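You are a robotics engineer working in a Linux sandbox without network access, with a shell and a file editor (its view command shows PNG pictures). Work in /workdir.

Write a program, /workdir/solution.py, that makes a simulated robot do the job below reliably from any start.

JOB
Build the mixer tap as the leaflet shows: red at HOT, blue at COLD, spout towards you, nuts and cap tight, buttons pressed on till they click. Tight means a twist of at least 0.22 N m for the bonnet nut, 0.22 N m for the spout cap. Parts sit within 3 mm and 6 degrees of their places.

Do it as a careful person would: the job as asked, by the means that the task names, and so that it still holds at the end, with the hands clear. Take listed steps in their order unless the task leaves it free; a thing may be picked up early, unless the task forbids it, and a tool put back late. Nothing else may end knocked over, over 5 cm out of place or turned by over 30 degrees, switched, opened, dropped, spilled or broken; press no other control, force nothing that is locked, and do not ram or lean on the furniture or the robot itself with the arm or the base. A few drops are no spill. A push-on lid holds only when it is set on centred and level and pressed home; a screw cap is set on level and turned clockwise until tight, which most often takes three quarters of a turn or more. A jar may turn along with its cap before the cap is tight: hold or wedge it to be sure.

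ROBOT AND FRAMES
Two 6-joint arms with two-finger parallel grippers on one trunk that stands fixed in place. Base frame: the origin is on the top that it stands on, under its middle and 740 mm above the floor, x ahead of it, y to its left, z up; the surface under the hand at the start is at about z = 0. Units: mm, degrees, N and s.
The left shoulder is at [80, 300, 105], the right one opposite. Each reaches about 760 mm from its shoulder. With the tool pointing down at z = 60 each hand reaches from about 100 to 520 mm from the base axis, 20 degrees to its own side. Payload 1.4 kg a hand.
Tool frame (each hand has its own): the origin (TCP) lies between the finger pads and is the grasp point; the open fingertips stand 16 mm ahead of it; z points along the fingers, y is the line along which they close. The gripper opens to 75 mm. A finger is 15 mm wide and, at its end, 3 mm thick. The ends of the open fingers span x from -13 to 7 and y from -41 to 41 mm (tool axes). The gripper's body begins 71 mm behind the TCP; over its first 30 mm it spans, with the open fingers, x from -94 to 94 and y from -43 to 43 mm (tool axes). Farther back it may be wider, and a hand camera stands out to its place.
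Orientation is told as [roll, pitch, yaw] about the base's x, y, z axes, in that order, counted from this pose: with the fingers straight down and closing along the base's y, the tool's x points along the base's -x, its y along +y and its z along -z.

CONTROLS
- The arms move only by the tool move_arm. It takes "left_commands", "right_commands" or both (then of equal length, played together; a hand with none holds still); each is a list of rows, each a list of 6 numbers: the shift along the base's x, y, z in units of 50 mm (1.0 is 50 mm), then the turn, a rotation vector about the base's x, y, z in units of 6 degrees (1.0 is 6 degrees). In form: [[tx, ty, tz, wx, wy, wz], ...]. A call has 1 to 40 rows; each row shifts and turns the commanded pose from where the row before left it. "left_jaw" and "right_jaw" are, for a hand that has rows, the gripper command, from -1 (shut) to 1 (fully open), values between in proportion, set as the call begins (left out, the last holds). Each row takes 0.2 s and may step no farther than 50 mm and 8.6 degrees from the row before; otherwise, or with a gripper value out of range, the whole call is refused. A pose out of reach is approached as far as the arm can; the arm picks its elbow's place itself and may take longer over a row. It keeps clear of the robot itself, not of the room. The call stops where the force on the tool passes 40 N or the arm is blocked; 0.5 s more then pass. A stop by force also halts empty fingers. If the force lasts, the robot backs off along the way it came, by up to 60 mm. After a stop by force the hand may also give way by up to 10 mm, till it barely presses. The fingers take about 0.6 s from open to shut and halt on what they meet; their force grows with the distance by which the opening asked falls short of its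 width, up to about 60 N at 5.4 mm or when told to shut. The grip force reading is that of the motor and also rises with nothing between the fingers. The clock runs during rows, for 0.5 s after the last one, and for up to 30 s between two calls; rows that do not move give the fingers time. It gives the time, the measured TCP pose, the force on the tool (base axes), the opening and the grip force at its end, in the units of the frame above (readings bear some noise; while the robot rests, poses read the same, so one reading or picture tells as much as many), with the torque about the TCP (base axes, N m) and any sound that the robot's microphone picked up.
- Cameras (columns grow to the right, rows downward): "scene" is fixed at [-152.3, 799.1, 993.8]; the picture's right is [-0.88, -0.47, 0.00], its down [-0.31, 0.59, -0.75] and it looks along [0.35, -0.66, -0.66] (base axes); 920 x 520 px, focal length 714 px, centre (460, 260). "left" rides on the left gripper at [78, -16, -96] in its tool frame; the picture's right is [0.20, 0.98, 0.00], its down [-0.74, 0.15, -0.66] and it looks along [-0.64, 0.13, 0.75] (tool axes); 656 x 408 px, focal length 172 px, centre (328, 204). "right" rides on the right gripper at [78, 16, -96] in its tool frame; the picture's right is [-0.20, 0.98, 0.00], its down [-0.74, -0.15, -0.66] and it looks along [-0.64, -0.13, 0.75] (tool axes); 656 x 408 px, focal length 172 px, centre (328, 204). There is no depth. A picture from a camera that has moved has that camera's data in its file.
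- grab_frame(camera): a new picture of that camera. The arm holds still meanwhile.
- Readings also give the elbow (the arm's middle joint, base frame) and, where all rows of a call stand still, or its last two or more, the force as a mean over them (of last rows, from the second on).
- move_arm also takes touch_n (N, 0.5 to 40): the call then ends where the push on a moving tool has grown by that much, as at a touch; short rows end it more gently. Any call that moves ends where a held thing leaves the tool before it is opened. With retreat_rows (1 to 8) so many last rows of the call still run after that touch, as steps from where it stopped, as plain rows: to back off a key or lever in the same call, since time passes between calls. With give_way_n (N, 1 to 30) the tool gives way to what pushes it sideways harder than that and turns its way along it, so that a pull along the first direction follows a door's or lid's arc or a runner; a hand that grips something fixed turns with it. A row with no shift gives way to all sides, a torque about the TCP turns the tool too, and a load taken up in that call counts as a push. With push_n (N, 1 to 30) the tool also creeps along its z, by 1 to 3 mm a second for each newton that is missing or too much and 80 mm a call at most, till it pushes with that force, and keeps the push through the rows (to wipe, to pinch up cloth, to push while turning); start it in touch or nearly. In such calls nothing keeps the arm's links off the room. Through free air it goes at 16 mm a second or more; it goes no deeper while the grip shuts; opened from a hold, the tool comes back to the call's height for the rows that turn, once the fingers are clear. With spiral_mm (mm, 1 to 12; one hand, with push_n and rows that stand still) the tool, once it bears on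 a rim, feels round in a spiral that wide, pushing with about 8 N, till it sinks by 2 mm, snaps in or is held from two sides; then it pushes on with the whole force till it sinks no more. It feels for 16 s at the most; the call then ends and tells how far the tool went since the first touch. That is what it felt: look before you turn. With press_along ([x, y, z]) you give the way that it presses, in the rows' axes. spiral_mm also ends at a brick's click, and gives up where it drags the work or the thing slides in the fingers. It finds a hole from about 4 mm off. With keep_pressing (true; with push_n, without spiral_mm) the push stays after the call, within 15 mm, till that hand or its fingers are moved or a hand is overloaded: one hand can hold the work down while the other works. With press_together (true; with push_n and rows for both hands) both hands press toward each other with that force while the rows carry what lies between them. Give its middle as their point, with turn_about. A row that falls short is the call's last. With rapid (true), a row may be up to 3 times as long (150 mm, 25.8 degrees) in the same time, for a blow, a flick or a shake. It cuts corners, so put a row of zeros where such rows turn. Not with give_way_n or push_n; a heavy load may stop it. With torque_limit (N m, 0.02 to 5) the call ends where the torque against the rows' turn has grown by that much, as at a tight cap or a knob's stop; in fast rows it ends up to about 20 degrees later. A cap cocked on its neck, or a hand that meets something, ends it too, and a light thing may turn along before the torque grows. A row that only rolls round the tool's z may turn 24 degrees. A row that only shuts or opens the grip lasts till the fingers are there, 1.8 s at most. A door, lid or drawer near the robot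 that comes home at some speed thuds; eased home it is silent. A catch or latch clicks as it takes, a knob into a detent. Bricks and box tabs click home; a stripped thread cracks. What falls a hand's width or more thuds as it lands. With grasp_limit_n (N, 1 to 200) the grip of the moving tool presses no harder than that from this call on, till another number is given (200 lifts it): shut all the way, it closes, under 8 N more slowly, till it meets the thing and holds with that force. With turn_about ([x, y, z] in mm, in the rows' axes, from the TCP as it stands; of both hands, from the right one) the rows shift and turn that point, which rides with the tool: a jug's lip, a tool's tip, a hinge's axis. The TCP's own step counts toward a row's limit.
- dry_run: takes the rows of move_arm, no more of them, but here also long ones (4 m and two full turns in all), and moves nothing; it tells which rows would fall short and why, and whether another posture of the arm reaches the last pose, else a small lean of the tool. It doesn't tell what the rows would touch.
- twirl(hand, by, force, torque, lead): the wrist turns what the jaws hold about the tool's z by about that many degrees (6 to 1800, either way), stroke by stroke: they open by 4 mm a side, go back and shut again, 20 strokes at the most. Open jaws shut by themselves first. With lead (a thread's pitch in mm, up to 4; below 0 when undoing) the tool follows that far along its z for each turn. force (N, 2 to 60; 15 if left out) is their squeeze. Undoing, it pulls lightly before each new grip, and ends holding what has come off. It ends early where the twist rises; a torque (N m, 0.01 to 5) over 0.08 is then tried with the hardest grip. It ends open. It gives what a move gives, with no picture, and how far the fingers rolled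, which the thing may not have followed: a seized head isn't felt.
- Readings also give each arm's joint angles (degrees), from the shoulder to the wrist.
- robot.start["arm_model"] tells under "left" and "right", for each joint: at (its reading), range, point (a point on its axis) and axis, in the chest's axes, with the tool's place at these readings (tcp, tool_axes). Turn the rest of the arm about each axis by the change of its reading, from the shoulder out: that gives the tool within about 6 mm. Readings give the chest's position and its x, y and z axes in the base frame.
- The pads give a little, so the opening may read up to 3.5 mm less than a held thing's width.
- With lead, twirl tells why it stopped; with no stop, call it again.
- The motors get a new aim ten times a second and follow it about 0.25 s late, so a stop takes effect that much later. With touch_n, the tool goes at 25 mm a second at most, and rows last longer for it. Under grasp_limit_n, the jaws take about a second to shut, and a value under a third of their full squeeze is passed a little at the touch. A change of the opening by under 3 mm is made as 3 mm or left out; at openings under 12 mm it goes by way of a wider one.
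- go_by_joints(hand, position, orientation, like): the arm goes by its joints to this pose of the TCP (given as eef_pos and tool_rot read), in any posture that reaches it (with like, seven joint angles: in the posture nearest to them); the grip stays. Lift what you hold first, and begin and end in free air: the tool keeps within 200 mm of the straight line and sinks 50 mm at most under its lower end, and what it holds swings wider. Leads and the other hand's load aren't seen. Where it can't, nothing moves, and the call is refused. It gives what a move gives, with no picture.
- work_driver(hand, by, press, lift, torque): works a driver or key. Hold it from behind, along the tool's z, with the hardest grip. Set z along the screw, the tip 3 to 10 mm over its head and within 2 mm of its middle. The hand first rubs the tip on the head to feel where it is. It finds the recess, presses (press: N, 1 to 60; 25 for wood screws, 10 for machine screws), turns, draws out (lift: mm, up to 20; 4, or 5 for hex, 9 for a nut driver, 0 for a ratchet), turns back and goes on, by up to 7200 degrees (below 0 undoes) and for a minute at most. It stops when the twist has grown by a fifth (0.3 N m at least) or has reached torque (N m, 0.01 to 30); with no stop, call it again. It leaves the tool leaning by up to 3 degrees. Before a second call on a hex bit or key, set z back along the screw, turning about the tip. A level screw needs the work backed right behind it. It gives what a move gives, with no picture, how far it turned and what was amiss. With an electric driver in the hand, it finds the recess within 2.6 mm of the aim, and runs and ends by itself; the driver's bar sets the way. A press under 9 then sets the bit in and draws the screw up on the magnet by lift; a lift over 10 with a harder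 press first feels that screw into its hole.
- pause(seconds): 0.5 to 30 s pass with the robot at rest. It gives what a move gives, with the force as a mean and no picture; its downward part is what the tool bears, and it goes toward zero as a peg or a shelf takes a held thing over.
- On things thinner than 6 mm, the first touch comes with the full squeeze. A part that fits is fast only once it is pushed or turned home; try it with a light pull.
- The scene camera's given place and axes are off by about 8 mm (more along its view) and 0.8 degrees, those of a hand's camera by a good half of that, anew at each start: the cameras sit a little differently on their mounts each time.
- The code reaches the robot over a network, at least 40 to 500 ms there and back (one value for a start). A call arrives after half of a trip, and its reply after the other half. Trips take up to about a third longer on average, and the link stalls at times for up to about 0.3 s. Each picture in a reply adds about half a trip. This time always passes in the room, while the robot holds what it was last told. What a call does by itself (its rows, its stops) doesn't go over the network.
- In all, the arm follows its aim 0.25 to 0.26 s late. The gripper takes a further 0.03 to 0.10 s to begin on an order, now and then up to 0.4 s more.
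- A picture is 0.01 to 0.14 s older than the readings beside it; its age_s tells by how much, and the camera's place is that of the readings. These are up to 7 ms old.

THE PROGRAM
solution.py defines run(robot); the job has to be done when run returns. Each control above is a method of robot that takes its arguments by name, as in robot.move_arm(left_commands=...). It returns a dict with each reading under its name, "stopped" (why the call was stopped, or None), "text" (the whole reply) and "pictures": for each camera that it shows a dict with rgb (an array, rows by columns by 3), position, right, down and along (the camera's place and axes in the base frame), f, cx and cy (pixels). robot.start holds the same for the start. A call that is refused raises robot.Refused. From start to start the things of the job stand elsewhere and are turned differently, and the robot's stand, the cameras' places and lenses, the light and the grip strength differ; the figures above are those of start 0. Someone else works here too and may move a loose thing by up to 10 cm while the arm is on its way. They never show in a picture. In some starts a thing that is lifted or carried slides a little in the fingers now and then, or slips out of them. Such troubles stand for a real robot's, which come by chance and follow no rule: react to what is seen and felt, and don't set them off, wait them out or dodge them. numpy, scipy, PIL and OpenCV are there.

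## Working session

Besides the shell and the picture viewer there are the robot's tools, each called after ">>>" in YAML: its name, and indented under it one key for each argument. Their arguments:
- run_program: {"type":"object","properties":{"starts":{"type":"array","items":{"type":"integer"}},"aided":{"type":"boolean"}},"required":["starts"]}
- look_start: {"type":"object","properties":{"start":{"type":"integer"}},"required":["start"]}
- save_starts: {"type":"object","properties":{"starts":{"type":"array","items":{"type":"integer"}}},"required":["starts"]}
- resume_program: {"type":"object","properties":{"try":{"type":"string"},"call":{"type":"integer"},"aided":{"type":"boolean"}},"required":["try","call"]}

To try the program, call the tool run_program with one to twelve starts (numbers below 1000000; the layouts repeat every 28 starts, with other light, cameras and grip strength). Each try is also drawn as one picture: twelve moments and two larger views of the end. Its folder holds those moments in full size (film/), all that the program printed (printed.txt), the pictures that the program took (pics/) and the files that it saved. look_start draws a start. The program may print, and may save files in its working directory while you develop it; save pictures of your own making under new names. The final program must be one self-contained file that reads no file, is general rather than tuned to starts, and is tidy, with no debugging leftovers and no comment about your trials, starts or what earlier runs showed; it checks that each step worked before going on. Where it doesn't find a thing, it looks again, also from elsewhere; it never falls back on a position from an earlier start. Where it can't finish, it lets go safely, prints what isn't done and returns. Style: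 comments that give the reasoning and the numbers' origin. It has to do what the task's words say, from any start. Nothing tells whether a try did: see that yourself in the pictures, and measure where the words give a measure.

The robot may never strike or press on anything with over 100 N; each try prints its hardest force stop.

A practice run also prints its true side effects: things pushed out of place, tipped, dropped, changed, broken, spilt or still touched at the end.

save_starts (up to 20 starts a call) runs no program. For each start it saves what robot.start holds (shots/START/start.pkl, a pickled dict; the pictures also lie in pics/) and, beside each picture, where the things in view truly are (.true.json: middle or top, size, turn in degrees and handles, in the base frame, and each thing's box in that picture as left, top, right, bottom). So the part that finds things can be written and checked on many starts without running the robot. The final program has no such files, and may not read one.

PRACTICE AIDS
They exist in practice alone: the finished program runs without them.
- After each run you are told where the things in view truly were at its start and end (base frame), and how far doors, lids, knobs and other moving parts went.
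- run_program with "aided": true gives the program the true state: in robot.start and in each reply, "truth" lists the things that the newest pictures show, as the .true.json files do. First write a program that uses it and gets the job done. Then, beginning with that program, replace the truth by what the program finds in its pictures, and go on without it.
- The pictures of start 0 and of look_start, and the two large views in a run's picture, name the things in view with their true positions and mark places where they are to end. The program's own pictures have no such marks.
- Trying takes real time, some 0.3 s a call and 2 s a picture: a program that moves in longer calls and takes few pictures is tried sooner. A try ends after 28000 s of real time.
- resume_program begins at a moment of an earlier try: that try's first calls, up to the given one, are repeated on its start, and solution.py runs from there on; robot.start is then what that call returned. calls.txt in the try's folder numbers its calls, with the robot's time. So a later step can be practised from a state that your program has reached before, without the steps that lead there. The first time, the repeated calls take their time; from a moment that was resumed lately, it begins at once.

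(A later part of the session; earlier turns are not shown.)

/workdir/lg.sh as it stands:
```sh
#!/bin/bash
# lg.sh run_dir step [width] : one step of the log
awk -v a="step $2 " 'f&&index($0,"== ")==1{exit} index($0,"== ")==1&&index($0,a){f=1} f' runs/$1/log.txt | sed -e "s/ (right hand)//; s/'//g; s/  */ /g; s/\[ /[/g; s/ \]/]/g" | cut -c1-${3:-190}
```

View /workdir/start0/pics/000_scene.png

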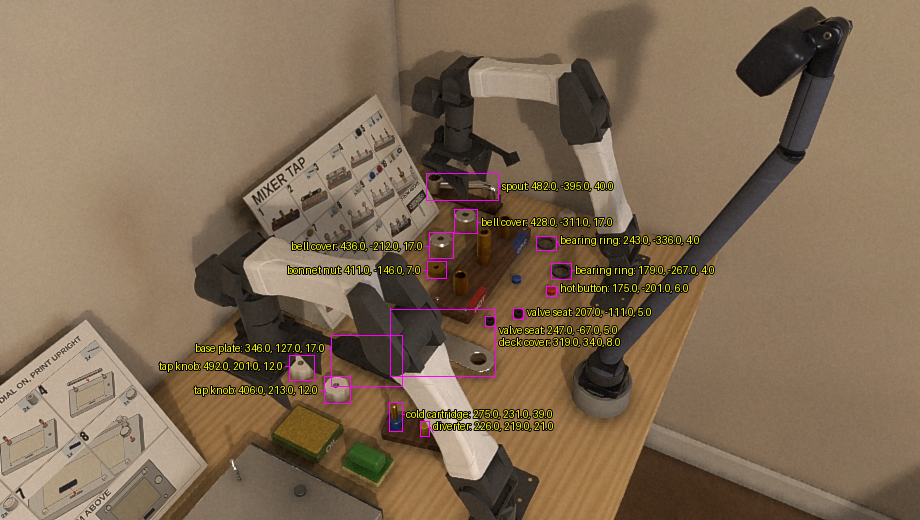

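```bash
cd /workdir && for s in 0 2 4 6 ; do ./lg.sh 011_start17 $s 170 | grep -v settle; done
```

```text
== base plate 0.0 step 0 call 32 real 54s
 PLAN right base plate [343.4 113.1 14.] [34. 10. -0.3 89.7]
 59 #33 r take/travel 23 {right_jaw: 1.0} tcp [17.1 304.2 35.9] F [1.7 1.9 0.9] w 74.9 g 0.0
 LOOK 16 mount/take base plate sup 0.85 at [19.8 303.4 14.] tilt [0. 0.] hd 89.7 sw 0.17 
 61 #35 r mount/take 3 tcp [18. 303.1 28.3] F [1.8 3.3 -0.2] w 74.9 g 0.1
 LOOK 17 mount/take base plate sup 0.88 at [19.8 303.4 14.] tilt [0. 0.] hd 89.7 sw 0.16 
 64 #37 r mount/take 5 {grasp_limit_n: 40, right_jaw: -1.0} tcp [18.9 305.7 32.8] F [-1.1 -2.9 -0.7] w 54.2 g 35.6
 65 #38 r mount/take 4 tcp [18.6 306.2 49.6] F [-1.6 -2. -1.4] w 54.2 g 35.8 foot [21.1 306.5 34.9]
 LOOK 18 mount/take base plate sup 0.85 at [22.1 305.6 36.1] tilt [-0.9 -1.1] hd 89.8 sw 0.14 inhand [0.3 -0.3 15.2] -10.2 
 70 #40 r insert/travel 20 tcp [0.8 -3.3 132.7] F [-1. 0.5 -0.4] w 54.2 g 35.2 foot [1. -0.9 117.7]
 LOOK 19 insert/align base plate sup 0.8 at [1.4 -1.3 117.1] tilt [0.6 0.1] hd 178.8 sw 0.14 inhand [0.2 -0.4 15.2] -10.1 
 LOOK 20 insert/align base plate sup 0.76 at [-0.1 0.3 111.4] tilt [0.2 0.1] hd 179.8 sw 0.14 inhand [0.2 -0.4 15.2] -10.1 
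 75 #45 r insert/touch 6 {touch_n: 8} tcp [-0.6 -1.6 117.2] F [0.9 -0.6 0.1] w 54.2 g 35.5 foot [-0.3 0.9 102.1]
 LOOK 21 mount/insert base plate sup 0.7 at [0. 0.7 102.1] tilt [0.3 0.] hd 180.0 sw 0.14 inhand [0.2 -0.4 15.2] -10.1 
 78 #47 r insert/touch 7 {touch_n: 10} tcp [-0.4 -1.9 95.] F [0.4 1.3 -0.1] w 54.2 g 35.8 foot [0.1 0.6 80.]
 LOOK 22 insert/align base plate sup 0.8 at [0.2 0.6 80.1] tilt [-0. -0.] hd 180.0 sw 0.13 inhand [0.2 -0.4 15.2] -10.1 
 LOOK 23 insert/align base plate sup 0.81 at [-0.2 0.7 76.7] tilt [-0. -0.] hd 180.0 sw 0.12 inhand [0.2 -0.5 15.2] -10.1 
 LOOK 24 insert/align base plate sup 0.81 at [-0.1 0.6 77.2] tilt [0.1 -0.1] hd 179.9 sw 0.11 inhand [0.2 -0.5 15.3] -10.1 
 87 #56 r insert/touch 6 {touch_n: 8} tcp [-1.1 -2.4 82.2] F [0.8 0.4 0.7] w 54.2 g 36.1 foot [-0.5 0.2 67.2]
 LOOK 25 mount/insert base plate sup 0.71 at [-0.5 -0.2 67.4] tilt [-0. -0.6] hd 179.8 sw 0.11 inhand [0.5 -0.5 15.1] -9.5 
 90 #58 r insert/touch 9 {touch_n: 12} tcp [-0.4 -1.2 50.] F [0.6 -0.7 0.] w 54.2 g 36.3 foot [0.2 0.9 35.1]
 LOOK 26 mount/insert base plate sup 0.73 at [0.3 0.2 35.3] tilt [-0.3 -0.1] hd 179.8 sw 0.12 inhand [0.5 -0.5 15.2] -9.5 
 92 #60 r mount/let_go 4 {right_jaw: 0.73} tcp [-0.8 -2. 49.1] F [-0.8 0.2 0.7] w 65.5 g 0.1
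 93 #61 r mount/withdraw 3 tcp [-2.4 -2.2 56.9] F [0.4 -0.4 -1.1] w 65.5 g 0.1
 LOOK 27 do/mount base plate sup 0.69 at [0.5 -0.1 29.4] tilt [-1. -0.2] hd 179.9 sw 0.11 
== valve seat 100.0 step 2 call 89 real 154s
 PLAN right valve seat [154.7 -152.3 0.] [7.7 0. 60. 45.]
 136 #90 r take/travel 16 {right_jaw: 0.09} tcp [-167.2 36.4 35.2] F [-0.6 -0.7 0.3] w 41.0 g 0.1
 LOOK 39 mount/take valve seat sup 0.75 at [-167.6 37.1 0.] tilt [0. 0.] hd 0.0 sw -0.11 {base plate: 0.0, bearing ring: 0.04}
!! Trouble: the bearing ring is not where it was.
 139 #92 r seek/travel 12 {right_jaw: 1.0} tcp [-152.3 -17.1 145.7] F [0.9 0.3 -1.6] w 74.9 g 0.1
 LOOK 40 do/seek valve seat sup 0.93 at [-167.6 37.2 -0.] tilt [0. 0.] hd 0.0 sw -0.11 
 143 #94 r seek/travel 14 {right_jaw: 1.0} tcp [-151.3 -16.4 145.5] F [0.1 -0.4 -1.2] w 74.9 g 0.1
 LOOK 41 do/seek valve seat sup 0.89 at [-167.6 37.2 -0.] tilt [0. 0.] hd 0.1 sw -0.11 
 CAND [bearing ring] 0 2 [(0.89, 0.73, [228.0, -200.0]), (0.3, 0.22, [608.0, -192.0]), (0.37, 0.19, [78.0, -222.0])]
 PLAN right valve seat [154.6 -152.3 -0.] [7.7 0. 60. 45.]
 147 #96 r take/travel 12 {right_jaw: 0.09} tcp [-168.6 34.7 34.4] F [0.2 -1.4 -0.2] w 41.0 g 0.1
 LOOK 42 mount/take valve seat sup 0.82 at [-167.7 37.2 -0.] tilt [0. 0.] hd 0.1 sw -0.11 {base plate: 0.09}
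 149 #98 r mount/take 4 tcp [-167.5 38.4 22.9] F [0.3 0.5 0.9] w 41.0 g 0.0
 LOOK 43 mount/take valve seat sup 0.84 at [-167.7 37.2 -0.] tilt [0. 0.] hd 0.1 sw -0.11 {base plate: 0.13}
 154 #102 r mount/take 5 {grasp_limit_n: 40, right_jaw: -1.0} tcp [-168.1 36.5 20.6] F [0.6 -0.5 0.2] w 17.6 g 32.0
 155 #103 r mount/take 4 tcp [-168.4 36.5 35.1] F [-0.5 0. -1.] w 17.6 g 32.2 foot [-168.5 36.4 14.4]
 LOOK 44 mount/take valve seat sup 0.68 at [-168.3 37.1 14.8] tilt [0.1 -0.4] hd 0.3 sw -0.11 inhand [-0.2 -0.3 20.6] 0.1 {base plate: 0.03}
 159 #105 r insert/travel 14 tcp [1.4 101.2 104.6] F [-1.1 -2. -1.1] w 17.6 g 33.0 foot [1.7 101.2 84.]
 LOOK 45 insert/align valve seat sup 0.73 at [1.5 101.7 83.8] tilt [0. -0.2] hd -14.3 sw -0.11 inhand [-0.1 -0.3 20.6] -0.0 
 LOOK 46 insert/align valve seat sup 0.73 at [-0.3 99.9 76.6] tilt [0.4 0.3] hd -14.7 sw -0.11 inhand [-0.1 -0.2 20.5] -0.2 
 163 #109 r insert/touch 5 {touch_n: 8} tcp [-0.2 100.6 90.9] F [1.4 1. 0.2] w 17.6 g 32.6 foot [0.1 100.5 70.4]
 LOOK 47 mount/insert valve seat sup 0.76 at [0.3 100.2 70.4] tilt [-0. -0.] hd -14.8 sw -0.11 inhand [-0.1 -0.2 20.5] -0.1 
 165 #111 r mount/let_go 4 {right_jaw: -0.23} tcp [-0.2 100.1 90.3] F [1.3 0.9 0.4] w 28.9 g 0.0
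 166 #112 r mount/withdraw 3 tcp [-1.2 98.7 96.8] F [0. 0.2 -0.5] w 28.9 g 0.0
 LOOK 48 do/mount valve seat sup None at [-0. 100. 38.] tilt [0. 0.] hd -14.8 sw -0.11 
== hot cartridge 100.0 step 4 call 131 real 216s
 PLAN right hot cartridge [236.3 181.5 5.9] [19.9 20. 75. 45.]
 197 #132 r take/travel 24 {right_jaw: -0.15} tcp [-87.5 370.5 99.3] F [-1.9 -2.5 -1.2] w 31.6 g 0.0
 LOOK 56 mount/take hot cartridge sup 0.7 at [-87.6 371.3 5.9] tilt [0. 0.] hd -0.0 sw 0.01 
 199 #134 r mount/take 7 tcp [-89. 366.7 56.9] F [1.4 3.8 0.] w 31.6 g 0.0
 LOOK 57 mount/take hot cartridge sup 0.63 at [-87.6 371.4 6.] tilt [0. 0.] hd -0.0 sw -0.00 
 204 #138 r mount/take 5 {grasp_limit_n: 40, right_jaw: -1.0} tcp [-88.4 366.8 56.4] F [0.2 3.3 0.1] w 9.0 g 37.4
 206 #139 r mount/take 4 tcp [-88.6 366.7 71.1] F [-0.8 -1.3 -0.5] w 9.0 g 37.9 foot [-87.4 370.9 20.8]
 LOOK 58 mount/take hot cartridge sup 0.91 at [-87. 371.5 21.3] tilt [0.2 0.8] hd -0.1 sw -0.03 inhand [12.7 -0.3 48.7] -21.0 
 210 #141 r insert/travel 18 tcp [-2.3 97.1 133.9] F [1.2 1.1 0.2] w 9.0 g 38.2 foot [2.4 100.8 83.9]
 LOOK 59 insert/align hot cartridge sup 0.91 at [2.5 101.4 83.7] tilt [-0.1 0.1] hd -30.4 sw -0.06 inhand [12.7 -0.3 49.] -21.3 
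 LOOK 60 insert/align hot cartridge sup 0.89 at [-1. 99.9 77.4] tilt [0.1 0.2] hd -30.0 sw -0.07 inhand [12.6 -0.3 49.1] -21.3 
 LOOK 61 insert/align hot cartridge sup 0.91 at [-0.2 100.4 77.3] tilt [0.1 0.2] hd -30.0 sw -0.09 inhand [12.6 -0.4 49.2] -21.5 
 219 #149 r insert/touch 6 {touch_n: 8} tcp [-4.9 96.1 117.4] F [1.1 1.7 0.1] w 9.0 g 37.7 foot [-0. 100.2 67.]
 LOOK 62 mount/insert hot cartridge sup 0.83 at [-0.1 100.3 66.9] tilt [0.1 0.1] hd -30.0 sw -0.10 inhand [12.6 -0.4 49.3] -21.6 
 221 #151 r insert/touch 7 {touch_n: 12} tcp [-4.6 95.6 97.5] F [-1. -0.7 10.8] w 9.0 g 37.4 foot [0.7 100. 47.1]
 LOOK 63 mount/insert hot cartridge sup 0.44 at [-1.5 98.4 48.8] tilt [-0.9 -0.8] hd -30.1 sw -0.09 inhand [15.4 -0.4 47.1] -21.0 
 224 #153 r mount/let_go 4 {right_jaw: -0.47} tcp [-4.4 96.6 99.3] F [-0.1 -0.9 0.] w 19.9 g 0.1
 226 #154 r mount/withdraw 6 tcp [-4.4 96.1 137.6] F [0.2 -0.2 -1.6] w 19.9 g 0.0
 LOOK 64 do/mount hot cartridge sup 0.73 at [-2.1 98.5 50.5] tilt [-0.7 -0.6] hd -30.1 sw -0.07 
== bonnet nut 100.0 step 6 call 201 real 380s
 PLAN right bonnet nut [463.4 -156.4 0.] [13.2 0. 90. 45.]
 321 #202 r take/travel 20 {right_jaw: 0.47} tcp [138.5 34.5 36.5] F [0.1 -0.2 0.6] w 55.0 g 0.0
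 LOOK 82 mount/take bonnet nut sup 0.83 at [141.1 34.6 0.1] tilt [0. 0.] hd 0.4 sw -0.23 
 323 #204 r mount/take 4 tcp [139.8 34.3 19.4] F [-0.2 -0.4 1.1] w 55.0 g 0.0
 LOOK 83 mount/take bonnet nut sup 0.8 at [141.1 34.6 0.1] tilt [0. 0.] hd 0.4 sw -0.22 {base plate: 0.07}
 329 #209 r mount/take 5 {grasp_limit_n: 40, right_jaw: -1.0} tcp [140.4 34.3 18.3] F [-2.2 -1.3 0.4] w 38.2 g 36.2
 331 #210 r mount/take 4 tcp [140.4 34.2 32.1] F [-0.6 -1.5 -1.4] w 38.2 g 36.5 foot [140.3 34.8 13.7]
 LOOK 84 mount/take bonnet nut sup 0.82 at [141. 34.1 13.9] tilt [0.4 0.5] hd 0.5 sw -0.22 inhand [-0.1 -0.3 17.8] 0.1 {base plate: 0.17, hot cartridge: 0.27}
 334 #212 r insert/travel 13 tcp [24.4 88.6 138.7] F [0.9 0.2 0.3] w 0.0 g 40.6 foot [24.5 88.4 120.9] stopped in row 8: the held thing left the tool
!! Trouble: the right hand was stopped on its way: stopped in row 8: the held thing left the tool; the commanded pose is now the measured one.
 338 #213 r set_down/travel 13 tcp [-83.3 189.1 31.] F [-1.4 -0.9 0.3] w 0.0 g 41.3 foot [-83. 189. 13.2]
 LOOK 85 recover/set_down bonnet nut sup 0.06 at [-82.6 188.7 13.3] tilt [0. 0.2] hd -35.8 sw -0.22 inhand [-0.1 -0.3 17.8] 0.1 {hot cartridge: 0.28, bonnet nut: 0.06}
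 340 #215 r set_down/touch 6 {touch_n: 6} tcp [-83.3 189.8 16.3] F [0.1 0.2 2.2] w 0.0 g 41.8 foot [-83. 189.7 -1.4] stopped in row 6: TOUCH
 342 #216 r set_down/let_go 4 {right_jaw: 0.31} tcp [-83.2 189.7 16.3] F [1.6 0.6 3.6] w 49.1 g 0.0
 344 #217 r set_down/withdraw 5 tcp [-83.4 188.5 37.8] F [0.2 0.7 -0.8] w 49.1 g 0.0
 LOOK 86 recover/set_down bonnet nut sup 0.03 at [-83. 189.7 0.] tilt [0. 0.] hd -35.8 sw -0.22 {hot cartridge: 0.32, bonnet nut: 0.03}
!! Trouble: the bonnet nut is not where it was.
 347 #219 r seek/travel 11 {right_jaw: 1.0} tcp [-82.9 190.4 145.8] F [-0.6 0.4 -2.2] w 74.9 g 0.2
 LOOK 87 do/seek {hot cartridge: 0.2}
 351 #221 r seek/travel 14 {right_jaw: 1.0} tcp [-82.6 190.7 146.1] F [-0.7 -1.5 -1.1] w 74.9 g 0.0
 LOOK 88 do/seek 
 CAND [bonnet nut] 0 2 [(0.74, 0.47, [405.0, -118.0]), (0.19, 0.23, [462.0, -110.0]), (0.23, 0.21, [297.0, 222.0])]
 PLAN right bonnet nut [405.5 -118.2 0.] [13.3 0. 30. 45.]
 356 #223 r take/travel 19 {right_jaw: 0.63} tcp [82.9 73.4 38.3] F [-0.2 -0.7 -0.3] w 61.2 g 0.0
 LOOK 89 mount/take bonnet nut sup 0.83 at [82.9 72.7 0.1] tilt [0. 0.] hd -0.0 sw -0.21 {deck cover: 0.33, hot cartridge: 0.22}
 358 #225 r mount/take 4 tcp [83.3 72.5 21.8] F [-0.3 0.2 0.2] w 61.2 g 0.0
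 LOOK 90 mount/take bonnet nut sup 0.86 at [82.8 72.8 0.2] tilt [0. 0.] hd -0.0 sw -0.20 
 362 #228 r mount/take 5 {grasp_limit_n: 40, right_jaw: -1.0} tcp [83.2 72.7 18.6] F [-1.6 0.1 0.9] w 37.8 g 35.7
 363 #229 r mount/take 4 tcp [82.7 72.4 31.3] F [-0.1 0.3 -0.4] w 37.8 g 36.1 foot [82.8 72.5 11.6]
 LOOK 91 mount/take bonnet nut sup 0.66 at [82.5 72.5 11.5] tilt [0.4 0.1] hd -0.0 sw -0.19 inhand [0.4 -0.2 18.8] -0.3 {deck cover: 0.39, hot cartridge: 0.12}
 367 #231 r insert/travel 12 tcp [0.1 102.3 139.5] F [2. 0.8 0.1] w 37.8 g 36.7 foot [-0.1 101.9 120.7]
 LOOK 92 insert/align bonnet nut sup 0.81 at [-0.7 101.4 121.2] tilt [0.3 0.2] hd 14.7 sw -0.19 inhand [0.6 -0.3 18.6] -0.3 
 LOOK 93 insert/align bonnet nut sup 0.77 at [-0.5 100.4 116.9] tilt [0.1 0.] hd 14.9 sw -0.19 inhand [0.6 -0.3 18.5] -0.3 
 LOOK 94 insert/align bonnet nut sup 0.79 at [-0.2 100.4 117.3] tilt [-0. 0.] hd 14.9 sw -0.18 inhand [0.7 -0.3 18.5] -0.3 
 373 #238 r insert/touch 6 {touch_n: 10} tcp [0.3 101.1 127.6] F [-0.1 0. 0.5] w 37.8 g 36.0 foot [0. 100.5 109.2]
 LOOK 95 insert/align bonnet nut sup 0.77 at [-0.2 100.3 109.6] tilt [0.2 0.1] hd 14.9 sw -0.18 inhand [0.7 -0.3 18.4] -0.3 
 375 #240 r insert/touch 6 {touch_n: 8} tcp [0.7 100.7 114.4] F [1.8 0.7 0.6] w 37.8 g 36.1 foot [0.5 100.1 96.]
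 LOOK 96 mount/insert bonnet nut sup 0.77 at [0.2 100. 95.5] tilt [0.2 0.2] hd 14.9 sw -0.18 inhand [0.7 -0.3 18.4] -0.3 {hot cartridge: 0.38}
 378 #242 r insert/touch 6 {touch_n: 10} tcp [0.6 99.9 97.5] F [1.3 2.5 0.4] w 37.8 g 36.2 foot [0.3 99.2 79.1]
 LOOK 97 insert/align bonnet nut sup 0.73 at [0.3 99.6 79.2] tilt [0.1 0.1] hd 14.8 sw -0.18 inhand [0.7 -0.3 18.3] -0.3 
 380 #244 r insert/touch 6 {touch_n: 8} tcp [-0.3 100.9 87.5] F [2.2 1.7 5.8] w 37.8 g 35.7 foot [-0.5 100.3 69.1]
 LOOK 98 mount/insert bonnet nut sup 0.73 at [0.1 99.8 69.9] tilt [-0. -0.2] hd 14.7 sw -0.18 inhand [0.8 -0.3 18.3] -0.4 
 383 #246 r mount/let_go 4 {right_jaw: 0.31} tcp [0.4 100.4 88.3] F [0.4 0.6 -0.6] w 49.1 g 0.2
 LOOK 99 mount/tighten bonnet nut sup 0.72 at [-0.1 99.6 70.4] tilt [0.5 -0.3] hd 14.7 sw -0.18 
 418 #251 r mount/tighten 0 {hand: right, by: 360, force: 25, torque: 0.35, lead: 2} tcp [0.3 102. 91.5] F [-1.4 -0.7 -0.8] w 58.9 g 0.0 fingers rolled: 360.0 strokes: 4
 LOOK 100 mount/tighten bonnet nut sup 0.75 at [-0. 99.8 68.7] tilt [0.3 -0.1] hd -0.0 sw -0.18 
 451 #255 r mount/tighten 0 {hand: right, by: 360, force: 25, torque: 0.35, lead: 2} tcp [0.9 101.4 90.5] F [-1.4 -0.9 0.6] w 58.1 g 0.1 fingers rolled: 360.0 strokes: 4
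 LOOK 101 mount/tighten bonnet nut sup 0.78 at [-0. 99.7 67.3] tilt [0.2 0.] hd -0.0 sw -0.18 
 486 #259 r mount/tighten 0 {hand: right, by: 360, force: 25, torque: 0.35, lead: 2} tcp [0.9 103.6 89.5] F [0.8 0.5 -0.3] w 57.3 g 0.1 fingers rolled: 360.0 strokes: 4
 LOOK 102 mount/tighten bonnet nut sup 0.73 at [-0.1 99.9 65.9] tilt [0.1 0.1] hd 0.0 sw -0.17 
 506 #264 r mount/tighten 0 {hand: right, by: 360, force: 25, torque: 0.35, lead: 2} tcp [0.5 99.2 85.] F [-1. -0.7 -0.3] w 57.7 g 0.1 fingers rolled: 34.0 strokes: 2 sto
 508 #265 r mount/withdraw 4 tcp [-0.3 98. 102.3] F [0.5 0.7 -1.2] w 57.7 g 0.1
 LOOK 103 do/mount bonnet nut sup 0.78 at [-0.1 99.8 65.8] tilt [0.2 0.] hd -0.0 sw -0.17 
```

```bash
cd /workdir && for s in 12 16 17 ; do ./lg.sh 011_start17 $s 200 | grep -v settle | head -40; done; grep -E "^==" runs/011_start17/log.txt
```

```text
== hot button 100.0 step 12 call 434 real 1127s
 PLAN right hot button [250.3 -255.5 0.] [17. 0. 90. 45.]
 846 #435 r take/travel 21 {right_jaw: -0.2} tcp [-71.8 -65.8 36.1] F [-0.4 -1.1 0.2] w 28.9 g 0.0
 LOOK 166 mount/take hot button sup 0.71 at [-71.4 -65.6 0.] tilt [0. 0.] hd -0.2 sw -0.10 {bell cover: 0.23, spout cap: 0.36}
 848 #437 r mount/take 4 tcp [-70.8 -65.6 21.2] F [0. 0.4 0.4] w 28.9 g 0.1
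 LOOK 167 mount/take hot button sup 0.69 at [-71.4 -65.6 0.1] tilt [0. 0.] hd -0.2 sw -0.10 {bell cover: 0.2, spout cap: 0.36}
 854 #441 r mount/take 5 {grasp_limit_n: 40, right_jaw: -1.0} tcp [-72.2 -65.4 18.1] F [-1.4 -1. 0.6] w 18.7 g 32.3
 855 #442 r mount/take 4 tcp [-72.5 -66.1 32.2] F [0.3 -0.2 -0.7] w 18.7 g 32.5 foot [-72.7 -65.7 13.8]
 LOOK 168 mount/take hot button sup 0.76 at [-72.5 -65.1 13.7] tilt [0.7 0.6] hd 0.2 sw -0.10 inhand [0. -0.3 18.3] -0.7 {bell cover: 0.23, spout cap: 0.31}
 859 #444 r insert/travel 13 tcp [0.7 100.9 140.7] F [-1.7 -1.5 0.4] w 18.7 g 32.7 foot [1.1 101. 122.5]
 LOOK 169 insert/align hot button sup 0.59 at [0.1 99.5 122.5] tilt [0.8 0.1] hd -44.6 sw -0.10 inhand [0.1 -0.3 18.2] -1.3 
 LOOK 170 insert/align hot button sup 0.65 at [0.4 100.7 116.3] tilt [0.2 -0.] hd -45.1 sw -0.10 inhand [0.2 -0.3 18.1] -1.5 
 LOOK 171 insert/align hot button sup 0.62 at [-0.3 99.9 115.4] tilt [0.5 0.1] hd -45.1 sw -0.10 inhand [0.3 -0.3 18.] -1.6 
 867 #452 r insert/touch 6 {touch_n: 8} tcp [-0.8 100.1 126.4] F [1.9 1.5 6.9] w 18.7 g 32.8 foot [-0.3 100. 108.4]
 LOOK 172 mount/insert hot button sup 0.65 at [-0.3 99.8 109.4] tilt [-0.7 -0.7] hd -44.9 sw -0.10 inhand [0.5 -0.3 17.3] -0.8 
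 869 #454 r mount/let_go 4 {right_jaw: -0.2} tcp [-0.7 100. 127.] F [0.8 -0.4 2.1] w 30.0 g 0.0
 871 #455 r mount/withdraw 5 tcp [-1.9 100.1 148.5] F [-1.3 -1.7 -1.5] w 30.0 g 0.0
 874 #456 r mount/press 5 {grasp_limit_n: 15, right_jaw: -1.0} tcp [-1.5 99.7 148.2] F [-1.8 -1.7 -0.5] w 0.0 g 0.0
 LOOK 173 mount/press hot button sup 0.71 at [0.1 100.2 110.1] tilt [-0.2 -0.7] hd -44.9 sw -0.10 
 880 #461 r press/touch 6 {touch_n: 4} tcp [-2.2 98.3 137.3] F [2.1 0.3 3.6] w 0.0 g 0.1 stopped in row 4: TOUCH
 882 #462 r mount/press 8 {push_n: 20} tcp [-2.3 98.5 134.2] F [-0.4 -0.5 19.4] w 0.0 g 0.1 heard: snap
 884 #463 r mount/press 6 tcp [0.3 100.7 138.4] F [-1.7 -1.9 -1.1] w 0.0 g 0.1
 885 #464 r press/touch 5 {touch_n: 4} tcp [1.2 101.3 137.] F [-1.6 -0.3 -0.7] w 0.0 g 0.1 stopped in row 3: TOUCH
 887 #465 r mount/press 8 {push_n: 30} tcp [-0.5 100.4 129.3] F [-1.1 0.1 27.2] w 0.0 g 0.1
 889 #466 r mount/press 6 tcp [1.2 101.8 135.1] F [0.4 -0.3 12.9] w 0.0 g 0.1
 892 #467 r mount/press 4 {right_jaw: 0.33} tcp [1.2 101. 136.2] F [0.3 0.5 0.7] w 49.9 g 0.0
 LOOK 174 do/mount hot button sup 0.8 at [0.3 100.4 108.8] tilt [0.2 -0.9] hd -44.9 sw -0.10 
== spout 0.0 step 16 call 549 real 1445s
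 PLAN right spout [460.2 -385.2 7.6] [15.5 0. 7.8 -10.3]
 1016 #550 r take/travel 17 {right_jaw: 0.68} tcp [139.2 -194.3 63.] F [2.8 0.3 0.2] w 62.8 g 0.2 stops so far: 1, the hardest at 40 N
 LOOK 201 mount/take spout sup 0.75 at [139.2 -194.2 7.6] tilt [0. 0.] hd 17.8 sw 0.07 
 1019 #552 r mount/take 6 tcp [135.8 -193.2 33.4] F [-0.4 -1.1 2.6] w 62.8 g 0.0 stops so far: 1, the hardest at 40 N
 LOOK 202 mount/take spout sup 0.78 at [139.2 -194.2 7.6] tilt [0. 0.] hd 17.8 sw 0.07 
 1025 #557 r mount/take 5 {grasp_limit_n: 200, right_jaw: -1.0} tcp [140.2 -194.5 27.6] F [0.2 -0.4 1.2] w 39.8 g 54.3 stops so far: 1, the hardest at 40 N
 1026 #558 r mount/take 4 tcp [143.9 -195.1 39.5] F [-0.4 -0.6 -1.6] w 39.8 g 53.6 foot [145.1 -195. 18.9] stops so far: 1, the hardest at 40 N
 LOOK 203 mount/take spout sup 0.83 at [143.4 -195.6 20.8] tilt [-1.4 -0.4] hd 18.4 sw 0.08 inhand [0.5 -0.2 19.] 0.6 
 1030 #560 r insert/travel 16 tcp [5.8 1.3 135.6] F [-1.4 0.9 -2.1] w 39.4 g 52.3 foot [5.3 1.1 116.6] stops so far: 1, the hardest at 40 N
 LOOK 204 insert/align spout sup 0.47 at [5.5 2.2 117.2] tilt [-1.5 -0.2] hd 0.4 sw 0.08 inhand [1.6 -0.2 18.] 1.3 {spout cap: 0.29}
 LOOK 205 insert/align spout sup 0.46 at [2.2 0.6 112.8] tilt [-0.7 -0.] hd -0.6 sw 0.08 inhand [1.7 -0.3 18.] 1.4 {spout cap: 0.34}
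 LOOK 206 insert/align spout sup 0.52 at [1.4 0.6 112.7] tilt [-0.5 -0.] hd -0.5 sw 0.08 inhand [1.8 -0.3 17.9] 1.4 {spout cap: 0.3}
 1040 #570 r insert/touch 6 {touch_n: 8} tcp [3. 0.7 130.3] F [-1.8 0.6 1.9] w 39.4 g 51.5 foot [0.9 0.8 112.4] stops so far: 1, the hardest at 40 N stopped in row 3: TOUCH
 LOOK 207 mount/insert spout sup 0.49 at [-0.1 0.7 112.5] tilt [-0.1 -0.3] hd -0.3 sw 0.08 inhand [1.8 -0.3 17.9] 1.4 {spout cap: 0.38}
 1042 #572 r mount/insert 3 tcp [2.2 0.3 130.5] F [-0.9 -0.5 -1.3] w 39.4 g 51.8 foot [-0.2 0.1 112.6] stops so far: 1, the hardest at 40 N
 LOOK 208 insert/align spout sup 0.48 at [0.3 0.2 112.4] tilt [0.4 0.4] hd -0.3 sw 0.08 inhand [1.8 -0.3 17.9] 1.4 {spout cap: 0.38}
 1044 #574 r insert/touch 6 {touch_n: 8} tcp [3.2 0.7 130.2] F [-2.6 -1.4 -0.8] w 39.4 g 51.4 foot [0.8 0.6 112.3] stops so far: 1, the hardest at 40 N stopped in row 3: TOUCH
 LOOK 209 mount/insert spout sup 0.47 at [0.3 -0. 112.4] tilt [0.3 0.3] hd -0.3 sw 0.08 inhand [1.8 -0.4 17.9] 1.4 {spout cap: 0.38}
 1056 #576 r insert/feel_in 3 {push_n: 10, spiral_mm: 3, press_along: [0, 0, -1]} tcp [1.4 -0.1 78.3] F [0.9 0.3 0.9] w 39.4 g 51.6 foot [-2.6 -0. 60.7] the right tool went since the first touch: [-1.
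 LOOK 210 mount/insert spout sup 0.44 at [-2.5 0.5 60.5] tilt [5. -0.2] hd -0.5 sw 0.08 inhand [1.8 -0.4 17.9] 1.5 {spout cap: 0.18}
 1058 #578 r insert/touch 12 {touch_n: 12} tcp [0.7 1.2 78.5] F [2. 0.1 4.2] w 39.4 g 51.5 foot [-2. 1.4 60.7] stops so far: 1, the hardest at 40 N stopped in row 9: TOUCH
 LOOK 211 mount/insert spout sup 0.48 at [-2.9 0.7 61.4] tilt [1.9 -0.7] hd -0.2 sw 0.08 inhand [2.4 -0.4 17.3] 1.1 {spout cap: 0.25}
 1061 #580 r mount/let_go 4 {right_jaw: 0.36} tcp [0.3 0.3 78.8] F [-1. 0.1 0.2] w 51.5 g 0.0 stops so far: 1, the hardest at 40 N
 1063 #581 r mount/withdraw 7 tcp [1.8 -0.5 118.7] F [-0.4 0.5 -1.6] w 51.5 g 0.0 stops so far: 1, the hardest at 40 N
 LOOK 212 do/mount spout sup 0.73 at [-1.7 0.4 58.7] tilt [1.7 -1.] hd 1.1 sw 0.07 {spout cap: 0.33}
== bearing ring 0.0 step 17 call 582 real 1561s
 PLAN right bearing ring [228.2 -200.1 -0.] None
 PLAN left bearing ring [228.2 -200.1 -0.] None
 PLAN right bearing ring [228.2 -200.1 -0.] None
!! Trouble: neither hand can take the bearing ring.
 PLAN right bearing ring [228.2 -200.1 -0.] None
 PLAN left bearing ring [228.2 -200.1 -0.] None
 PLAN right bearing ring [228.2 -200.1 -0.] None
!! Trouble: neither hand can take the bearing ring.
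 PLAN right bearing ring [228.2 -200.1 -0.] None
 PLAN left bearing ring [228.2 -200.1 -0.] None
 PLAN right bearing ring [228.2 -200.1 -0.] None
!! Trouble: neither hand can take the bearing ring.
 PLAN right bearing ring [228.2 -200.1 -0.] None
 PLAN left bearing ring [228.2 -200.1 -0.] None
 PLAN right bearing ring [228.2 -200.1 -0.] None
!! Trouble: neither hand can take the bearing ring.
 PLAN right bearing ring [228.2 -200.1 -0.] None
 PLAN left bearing ring [228.2 -200.1 -0.] None
 PLAN right bearing ring [228.2 -200.1 -0.] None
!! Trouble: neither hand can take the bearing ring.
Traceback (most recent call last):
 File "solution.py", line 1614, in run
 if "arm_model" in robot.start and robot.start.get("t", 0) < 1: _run(robot)
 ~~~~^^^^^^^
 File "solution.py", line 1552, in run
 Job(robot).build()
 ~~~~~~~~~~~~~~~~^^
 File "solution.py", line 1547, in build
 self.do(part, post, home)
 ~~~~~~~^^^^^^^^^^^^^^^^^^
 File "solution.py", line 1610, in do
 DEV["part"] = part; log(f"== {part.name} {post} step {k} call {DEV[calls]} real {_time.time() - DEV[t0]:.0f}s"); return _do(self, part, post, home)
 ~~~^^^^^^^^^^^^^^^^^^^^^^^^
 File "solution.py", line 1542, in do
 raise Trouble(f"the {part.name} could not be mounted")
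<run_path>.Trouble: the bearing ring could not be mounted

END real 1562s [(base plate, array([0.6, -0.5, 29.9])), (deck cover, array([-0.1, 0.1, 34.8])), (valve seat, array([0., 100., 38.])), (valve seat, array([-0., -100., 38.])), (hot cartridge, array([-0.
== base plate 0.0 step 0 call 32 real 54s
== deck cover 0.0 step 1 call 62 real 110s
== valve seat 100.0 step 2 call 89 real 154s
== valve seat -100.0 step 3 call 113 real 191s
== hot cartridge 100.0 step 4 call 131 real 216s
== cold cartridge -100.0 step 5 call 155 real 258s
== bonnet nut 100.0 step 6 call 201 real 380s
== bonnet nut -100.0 step 7 call 266 real 587s
== bell cover 100.0 step 8 call 315 real 846s
== bell cover -100.0 step 9 call 344 real 903s
== tap knob 100.0 step 10 call 368 real 947s
== tap knob -100.0 step 11 call 394 real 1020s
== hot button 100.0 step 12 call 434 real 1127s
== cold button -100.0 step 13 call 468 real 1229s
== diverter 0.0 step 14 call 499 real 1311s
== bearing ring 0.0 step 15 call 522 real 1358s
== spout 0.0 step 16 call 549 real 1445s
== bearing ring 0.0 step 17 call 582 real 1561s
```

```bash
cd /workdir && diff src_v1/40_room.py src/40_room.py; grep -ho "heard: [a-z ,]*" runs/*/log.txt | sort | uniq -c; grep -h "fingers rolled" runs/011_start17/log.txt | cut -c120-520 | sed -n '4p;8p'; grep -h "first touch" runs/01*/log.txt | sed 's/.*the right tool went/went/' | cut -c1-250; grep -h "!!" runs/011*/log.txt | cut -c1-120 | sort | uniq -c
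```

```text
48,50c48,50
<     for y in (300, -300):  # the arms' own bases
<         heights[np.linalg.norm(GRID - (60, y), axis=2) < 42] = 130
<     return relief([Thing("prop", PROPS[t.name], t.p, t.R) for t in things if t.name in PROPS], heights)
---
>     for y in (300, -300):  # the arms' own bases; Arm.reaches keeps clear of what is higher
>         heights[np.linalg.norm(GRID - (60, y), axis=2) < 42] = 60
>     return relief(search.scene.props, heights)
      2 heard: snap
      5 heard: snap stopped in row 
      1 heard: snap stops so far
F [-1.  -0.7 -0.3] w 57.7 g 0.1 fingers rolled: 34.0 strokes: 2 stopped: the twist at the wrist rose to the torque asked for
86.7] F [-1.9  0.  -0.4] w 56.6 g 0.0 fingers rolled: 24.0 strokes: 2 stopped: the twist at the wrist rose to the torque asked for
went since the first touch: [0.1, -0.8, -0.3]
went since the first touch: [-1.2, 0.6, -5.9]
went since the first touch: [0.0, -0.3, 0.1]
went since the first touch: [0.2, 0.2, -0.8] heard: snap stopped in row 3 (right hand): it sank and bears again, or is held from two sides
went since the first touch: [0.2, -0.5, -0.7]
went since the first touch: [0.3, -0.3, -0.6]
went since the first touch: [-0.1, -0.4, -0.1]
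went since the first touch: [0.5, -0.7, -0.7]
went since the first touch: [0.8, -0.6, -0.7]
went since the first touch: [-1.3, 0.3, -52.2] stops so far: 1, the hardest at 40 N stopped in row 3 (right hand): it sank and bears again, or is held from two sides
went since the first touch: [0.2, 0.1, -0.8] heard: snap stopped in row 3 (right hand): it sank and bears again, or is held from two sides
went since the first touch: [-0.1, -0.2, 0.0]
      4 !! Trouble: a wall is in the right hand's way.
     10 !! Trouble: neither hand can take the bearing ring.
      1 !! Trouble: the bearing ring is not where it was.
      1 !! Trouble: the bonnet nut is not where it was.
      2 !! Trouble: the cold cartridge is not where it was.
      2 !! Trouble: the cold cartridge sticks on its post.
      4 !! Trouble: the right hand was stopped on its way: out of reach.
      1 !! Trouble: the right hand was stopped on its way: stopped in row 11 (right hand): the force on the tool passed its limi
      1 !! Trouble: the right hand was stopped on its way: stopped in row 8 (right hand): the held thing left the tool; the comm
      2 !! Trouble: the spout cap is not where it was.
      2 !! Trouble: the tap knob is not where it was.
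```

```bash
cd /workdir && for r in 1 3 12 17; do echo "-- $r"; grep -E "^==|PLAN" runs/011_start$r/log.txt | grep -A3 -E "^== (hot cart|cold cart|diverter|tap knob)" | grep PLAN | cut -c1-110 | sed 's/  */ /g'; done; ls runs/011_start1 | head -40
```

```text
-- 1
 PLAN right hot cartridge [210.6 231.6 5.9] [24.7 30. 75. 45. ]
 PLAN right cold cartridge [309.1 216.6 5.7] [24.7 30. 60. 0. ]
 PLAN right cold cartridge [239. -2.7 -0.1] [ 7.5 0. 60. 0. ]
 PLAN right tap knob [393.1 183.4 0.6] [22.8 30. 60. 45. ]
 PLAN right tap knob [525.4 138.2 0.4] None
 PLAN left tap knob [525.4 138.2 0.4] [ 15.8 15. 0. -60. ]
 PLAN right tap knob [525.4 138.2 0.4] None
 PLAN right diverter [260.7 224.8 6.1] [28.7 30. 60. 30. ]
 PLAN right bearing ring [ 176.8 -356.9 0. ] [ 45.7 0. -60. 30. ]
-- 3
 PLAN right hot cartridge [206.6 230.5 5.9] [24.7 30. 75. 45. ]
 PLAN right cold cartridge [305.7 221.2 5.7] [27.2 35. 60. 0. ]
 PLAN right cold cartridge [305.7 221.2 5.7] [27.2 35. 60. 0. ]
 PLAN right tap knob [467.1 161.6 0.4] None
 PLAN left tap knob [467.1 161.6 0.4] [ 8.2 0. 0. -60. ]
 PLAN right tap knob [467.1 161.6 0.4] None
 PLAN right tap knob [590.9 171.1 0.3] None
 PLAN left tap knob [590.9 171.1 0.3] [ 17.4 20. -15. -60. ]
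 PLAN right tap knob [590.9 171.1 0.3] None
 PLAN right diverter [256.4 226.6 6.2] [26. 25. 75. 30.]
 PLAN right bearing ring [ 222.4 -312.4 0. ] [ 24.6 0. -75. 30. ]
-- 12
 PLAN right hot cartridge [199.2 180.6 5.9] [17.2 15. 75. 45. ]
 PLAN right cold cartridge [297.1 199.4 5.7] [24.7 30. 60. 0. ]
 PLAN right cold cartridge [236.6 -1.5 -0.1] [ 7.4 0. 60. 0. ]
 PLAN right tap knob [370.3 192.3 0.4] [24.7 30. 60. 45. ]
 PLAN right tap knob [543.6 159.8 0.5] None
 PLAN left tap knob [543.6 159.8 0.5] [ 14.9 15. -15. -60. ]
 PLAN right tap knob [543.6 159.8 0.5] None
 PLAN right diverter [248.7 191.1 6.3] [23.7 20. 60. 30. ]
 PLAN right bearing ring [ 194.8 -350.2 -0. ] [ 45.2 0. -45. 30. ]
-- 17
 PLAN right hot cartridge [236.3 181.5 5.9] [19.9 20. 75. 45. ]
 PLAN right cold cartridge [334.8 197.9 5.7] [23.2 30. 45. 0. ]
 PLAN right bonnet nut [ 463.4 -156.4 0. ] [13.2 0. 90. 45. ]
 PLAN right tap knob [404. 211.8 0.5] [30.9 35. 60. 45. ]
 PLAN right tap knob [534.4 172.1 0.3] None
 PLAN left tap knob [534.4 172.1 0.3] [ 12.3 10. -15. -60. ]
 PLAN right tap knob [534.4 172.1 0.3] None
 PLAN right diverter [286. 190.4 6.1] [23.5 20. 60. 30. ]
 PLAN right bearing ring [ 232.9 -321.5 -0. ] [ 49.5 0. -75. 30. ]
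calls.txt
film
film.png
ground.png
log.txt
ov
pics
printed.txt
solution.py
state0.pkl
state1.pkl
state10.pkl
state11.pkl
state12.pkl
state13.pkl
state14.pkl
state15.pkl
state16.pkl
state17.pkl
state2.pkl
state3.pkl
state4.pkl
state5.pkl
state6.pkl
state7.pkl
state8.pkl
state9.pkl
```

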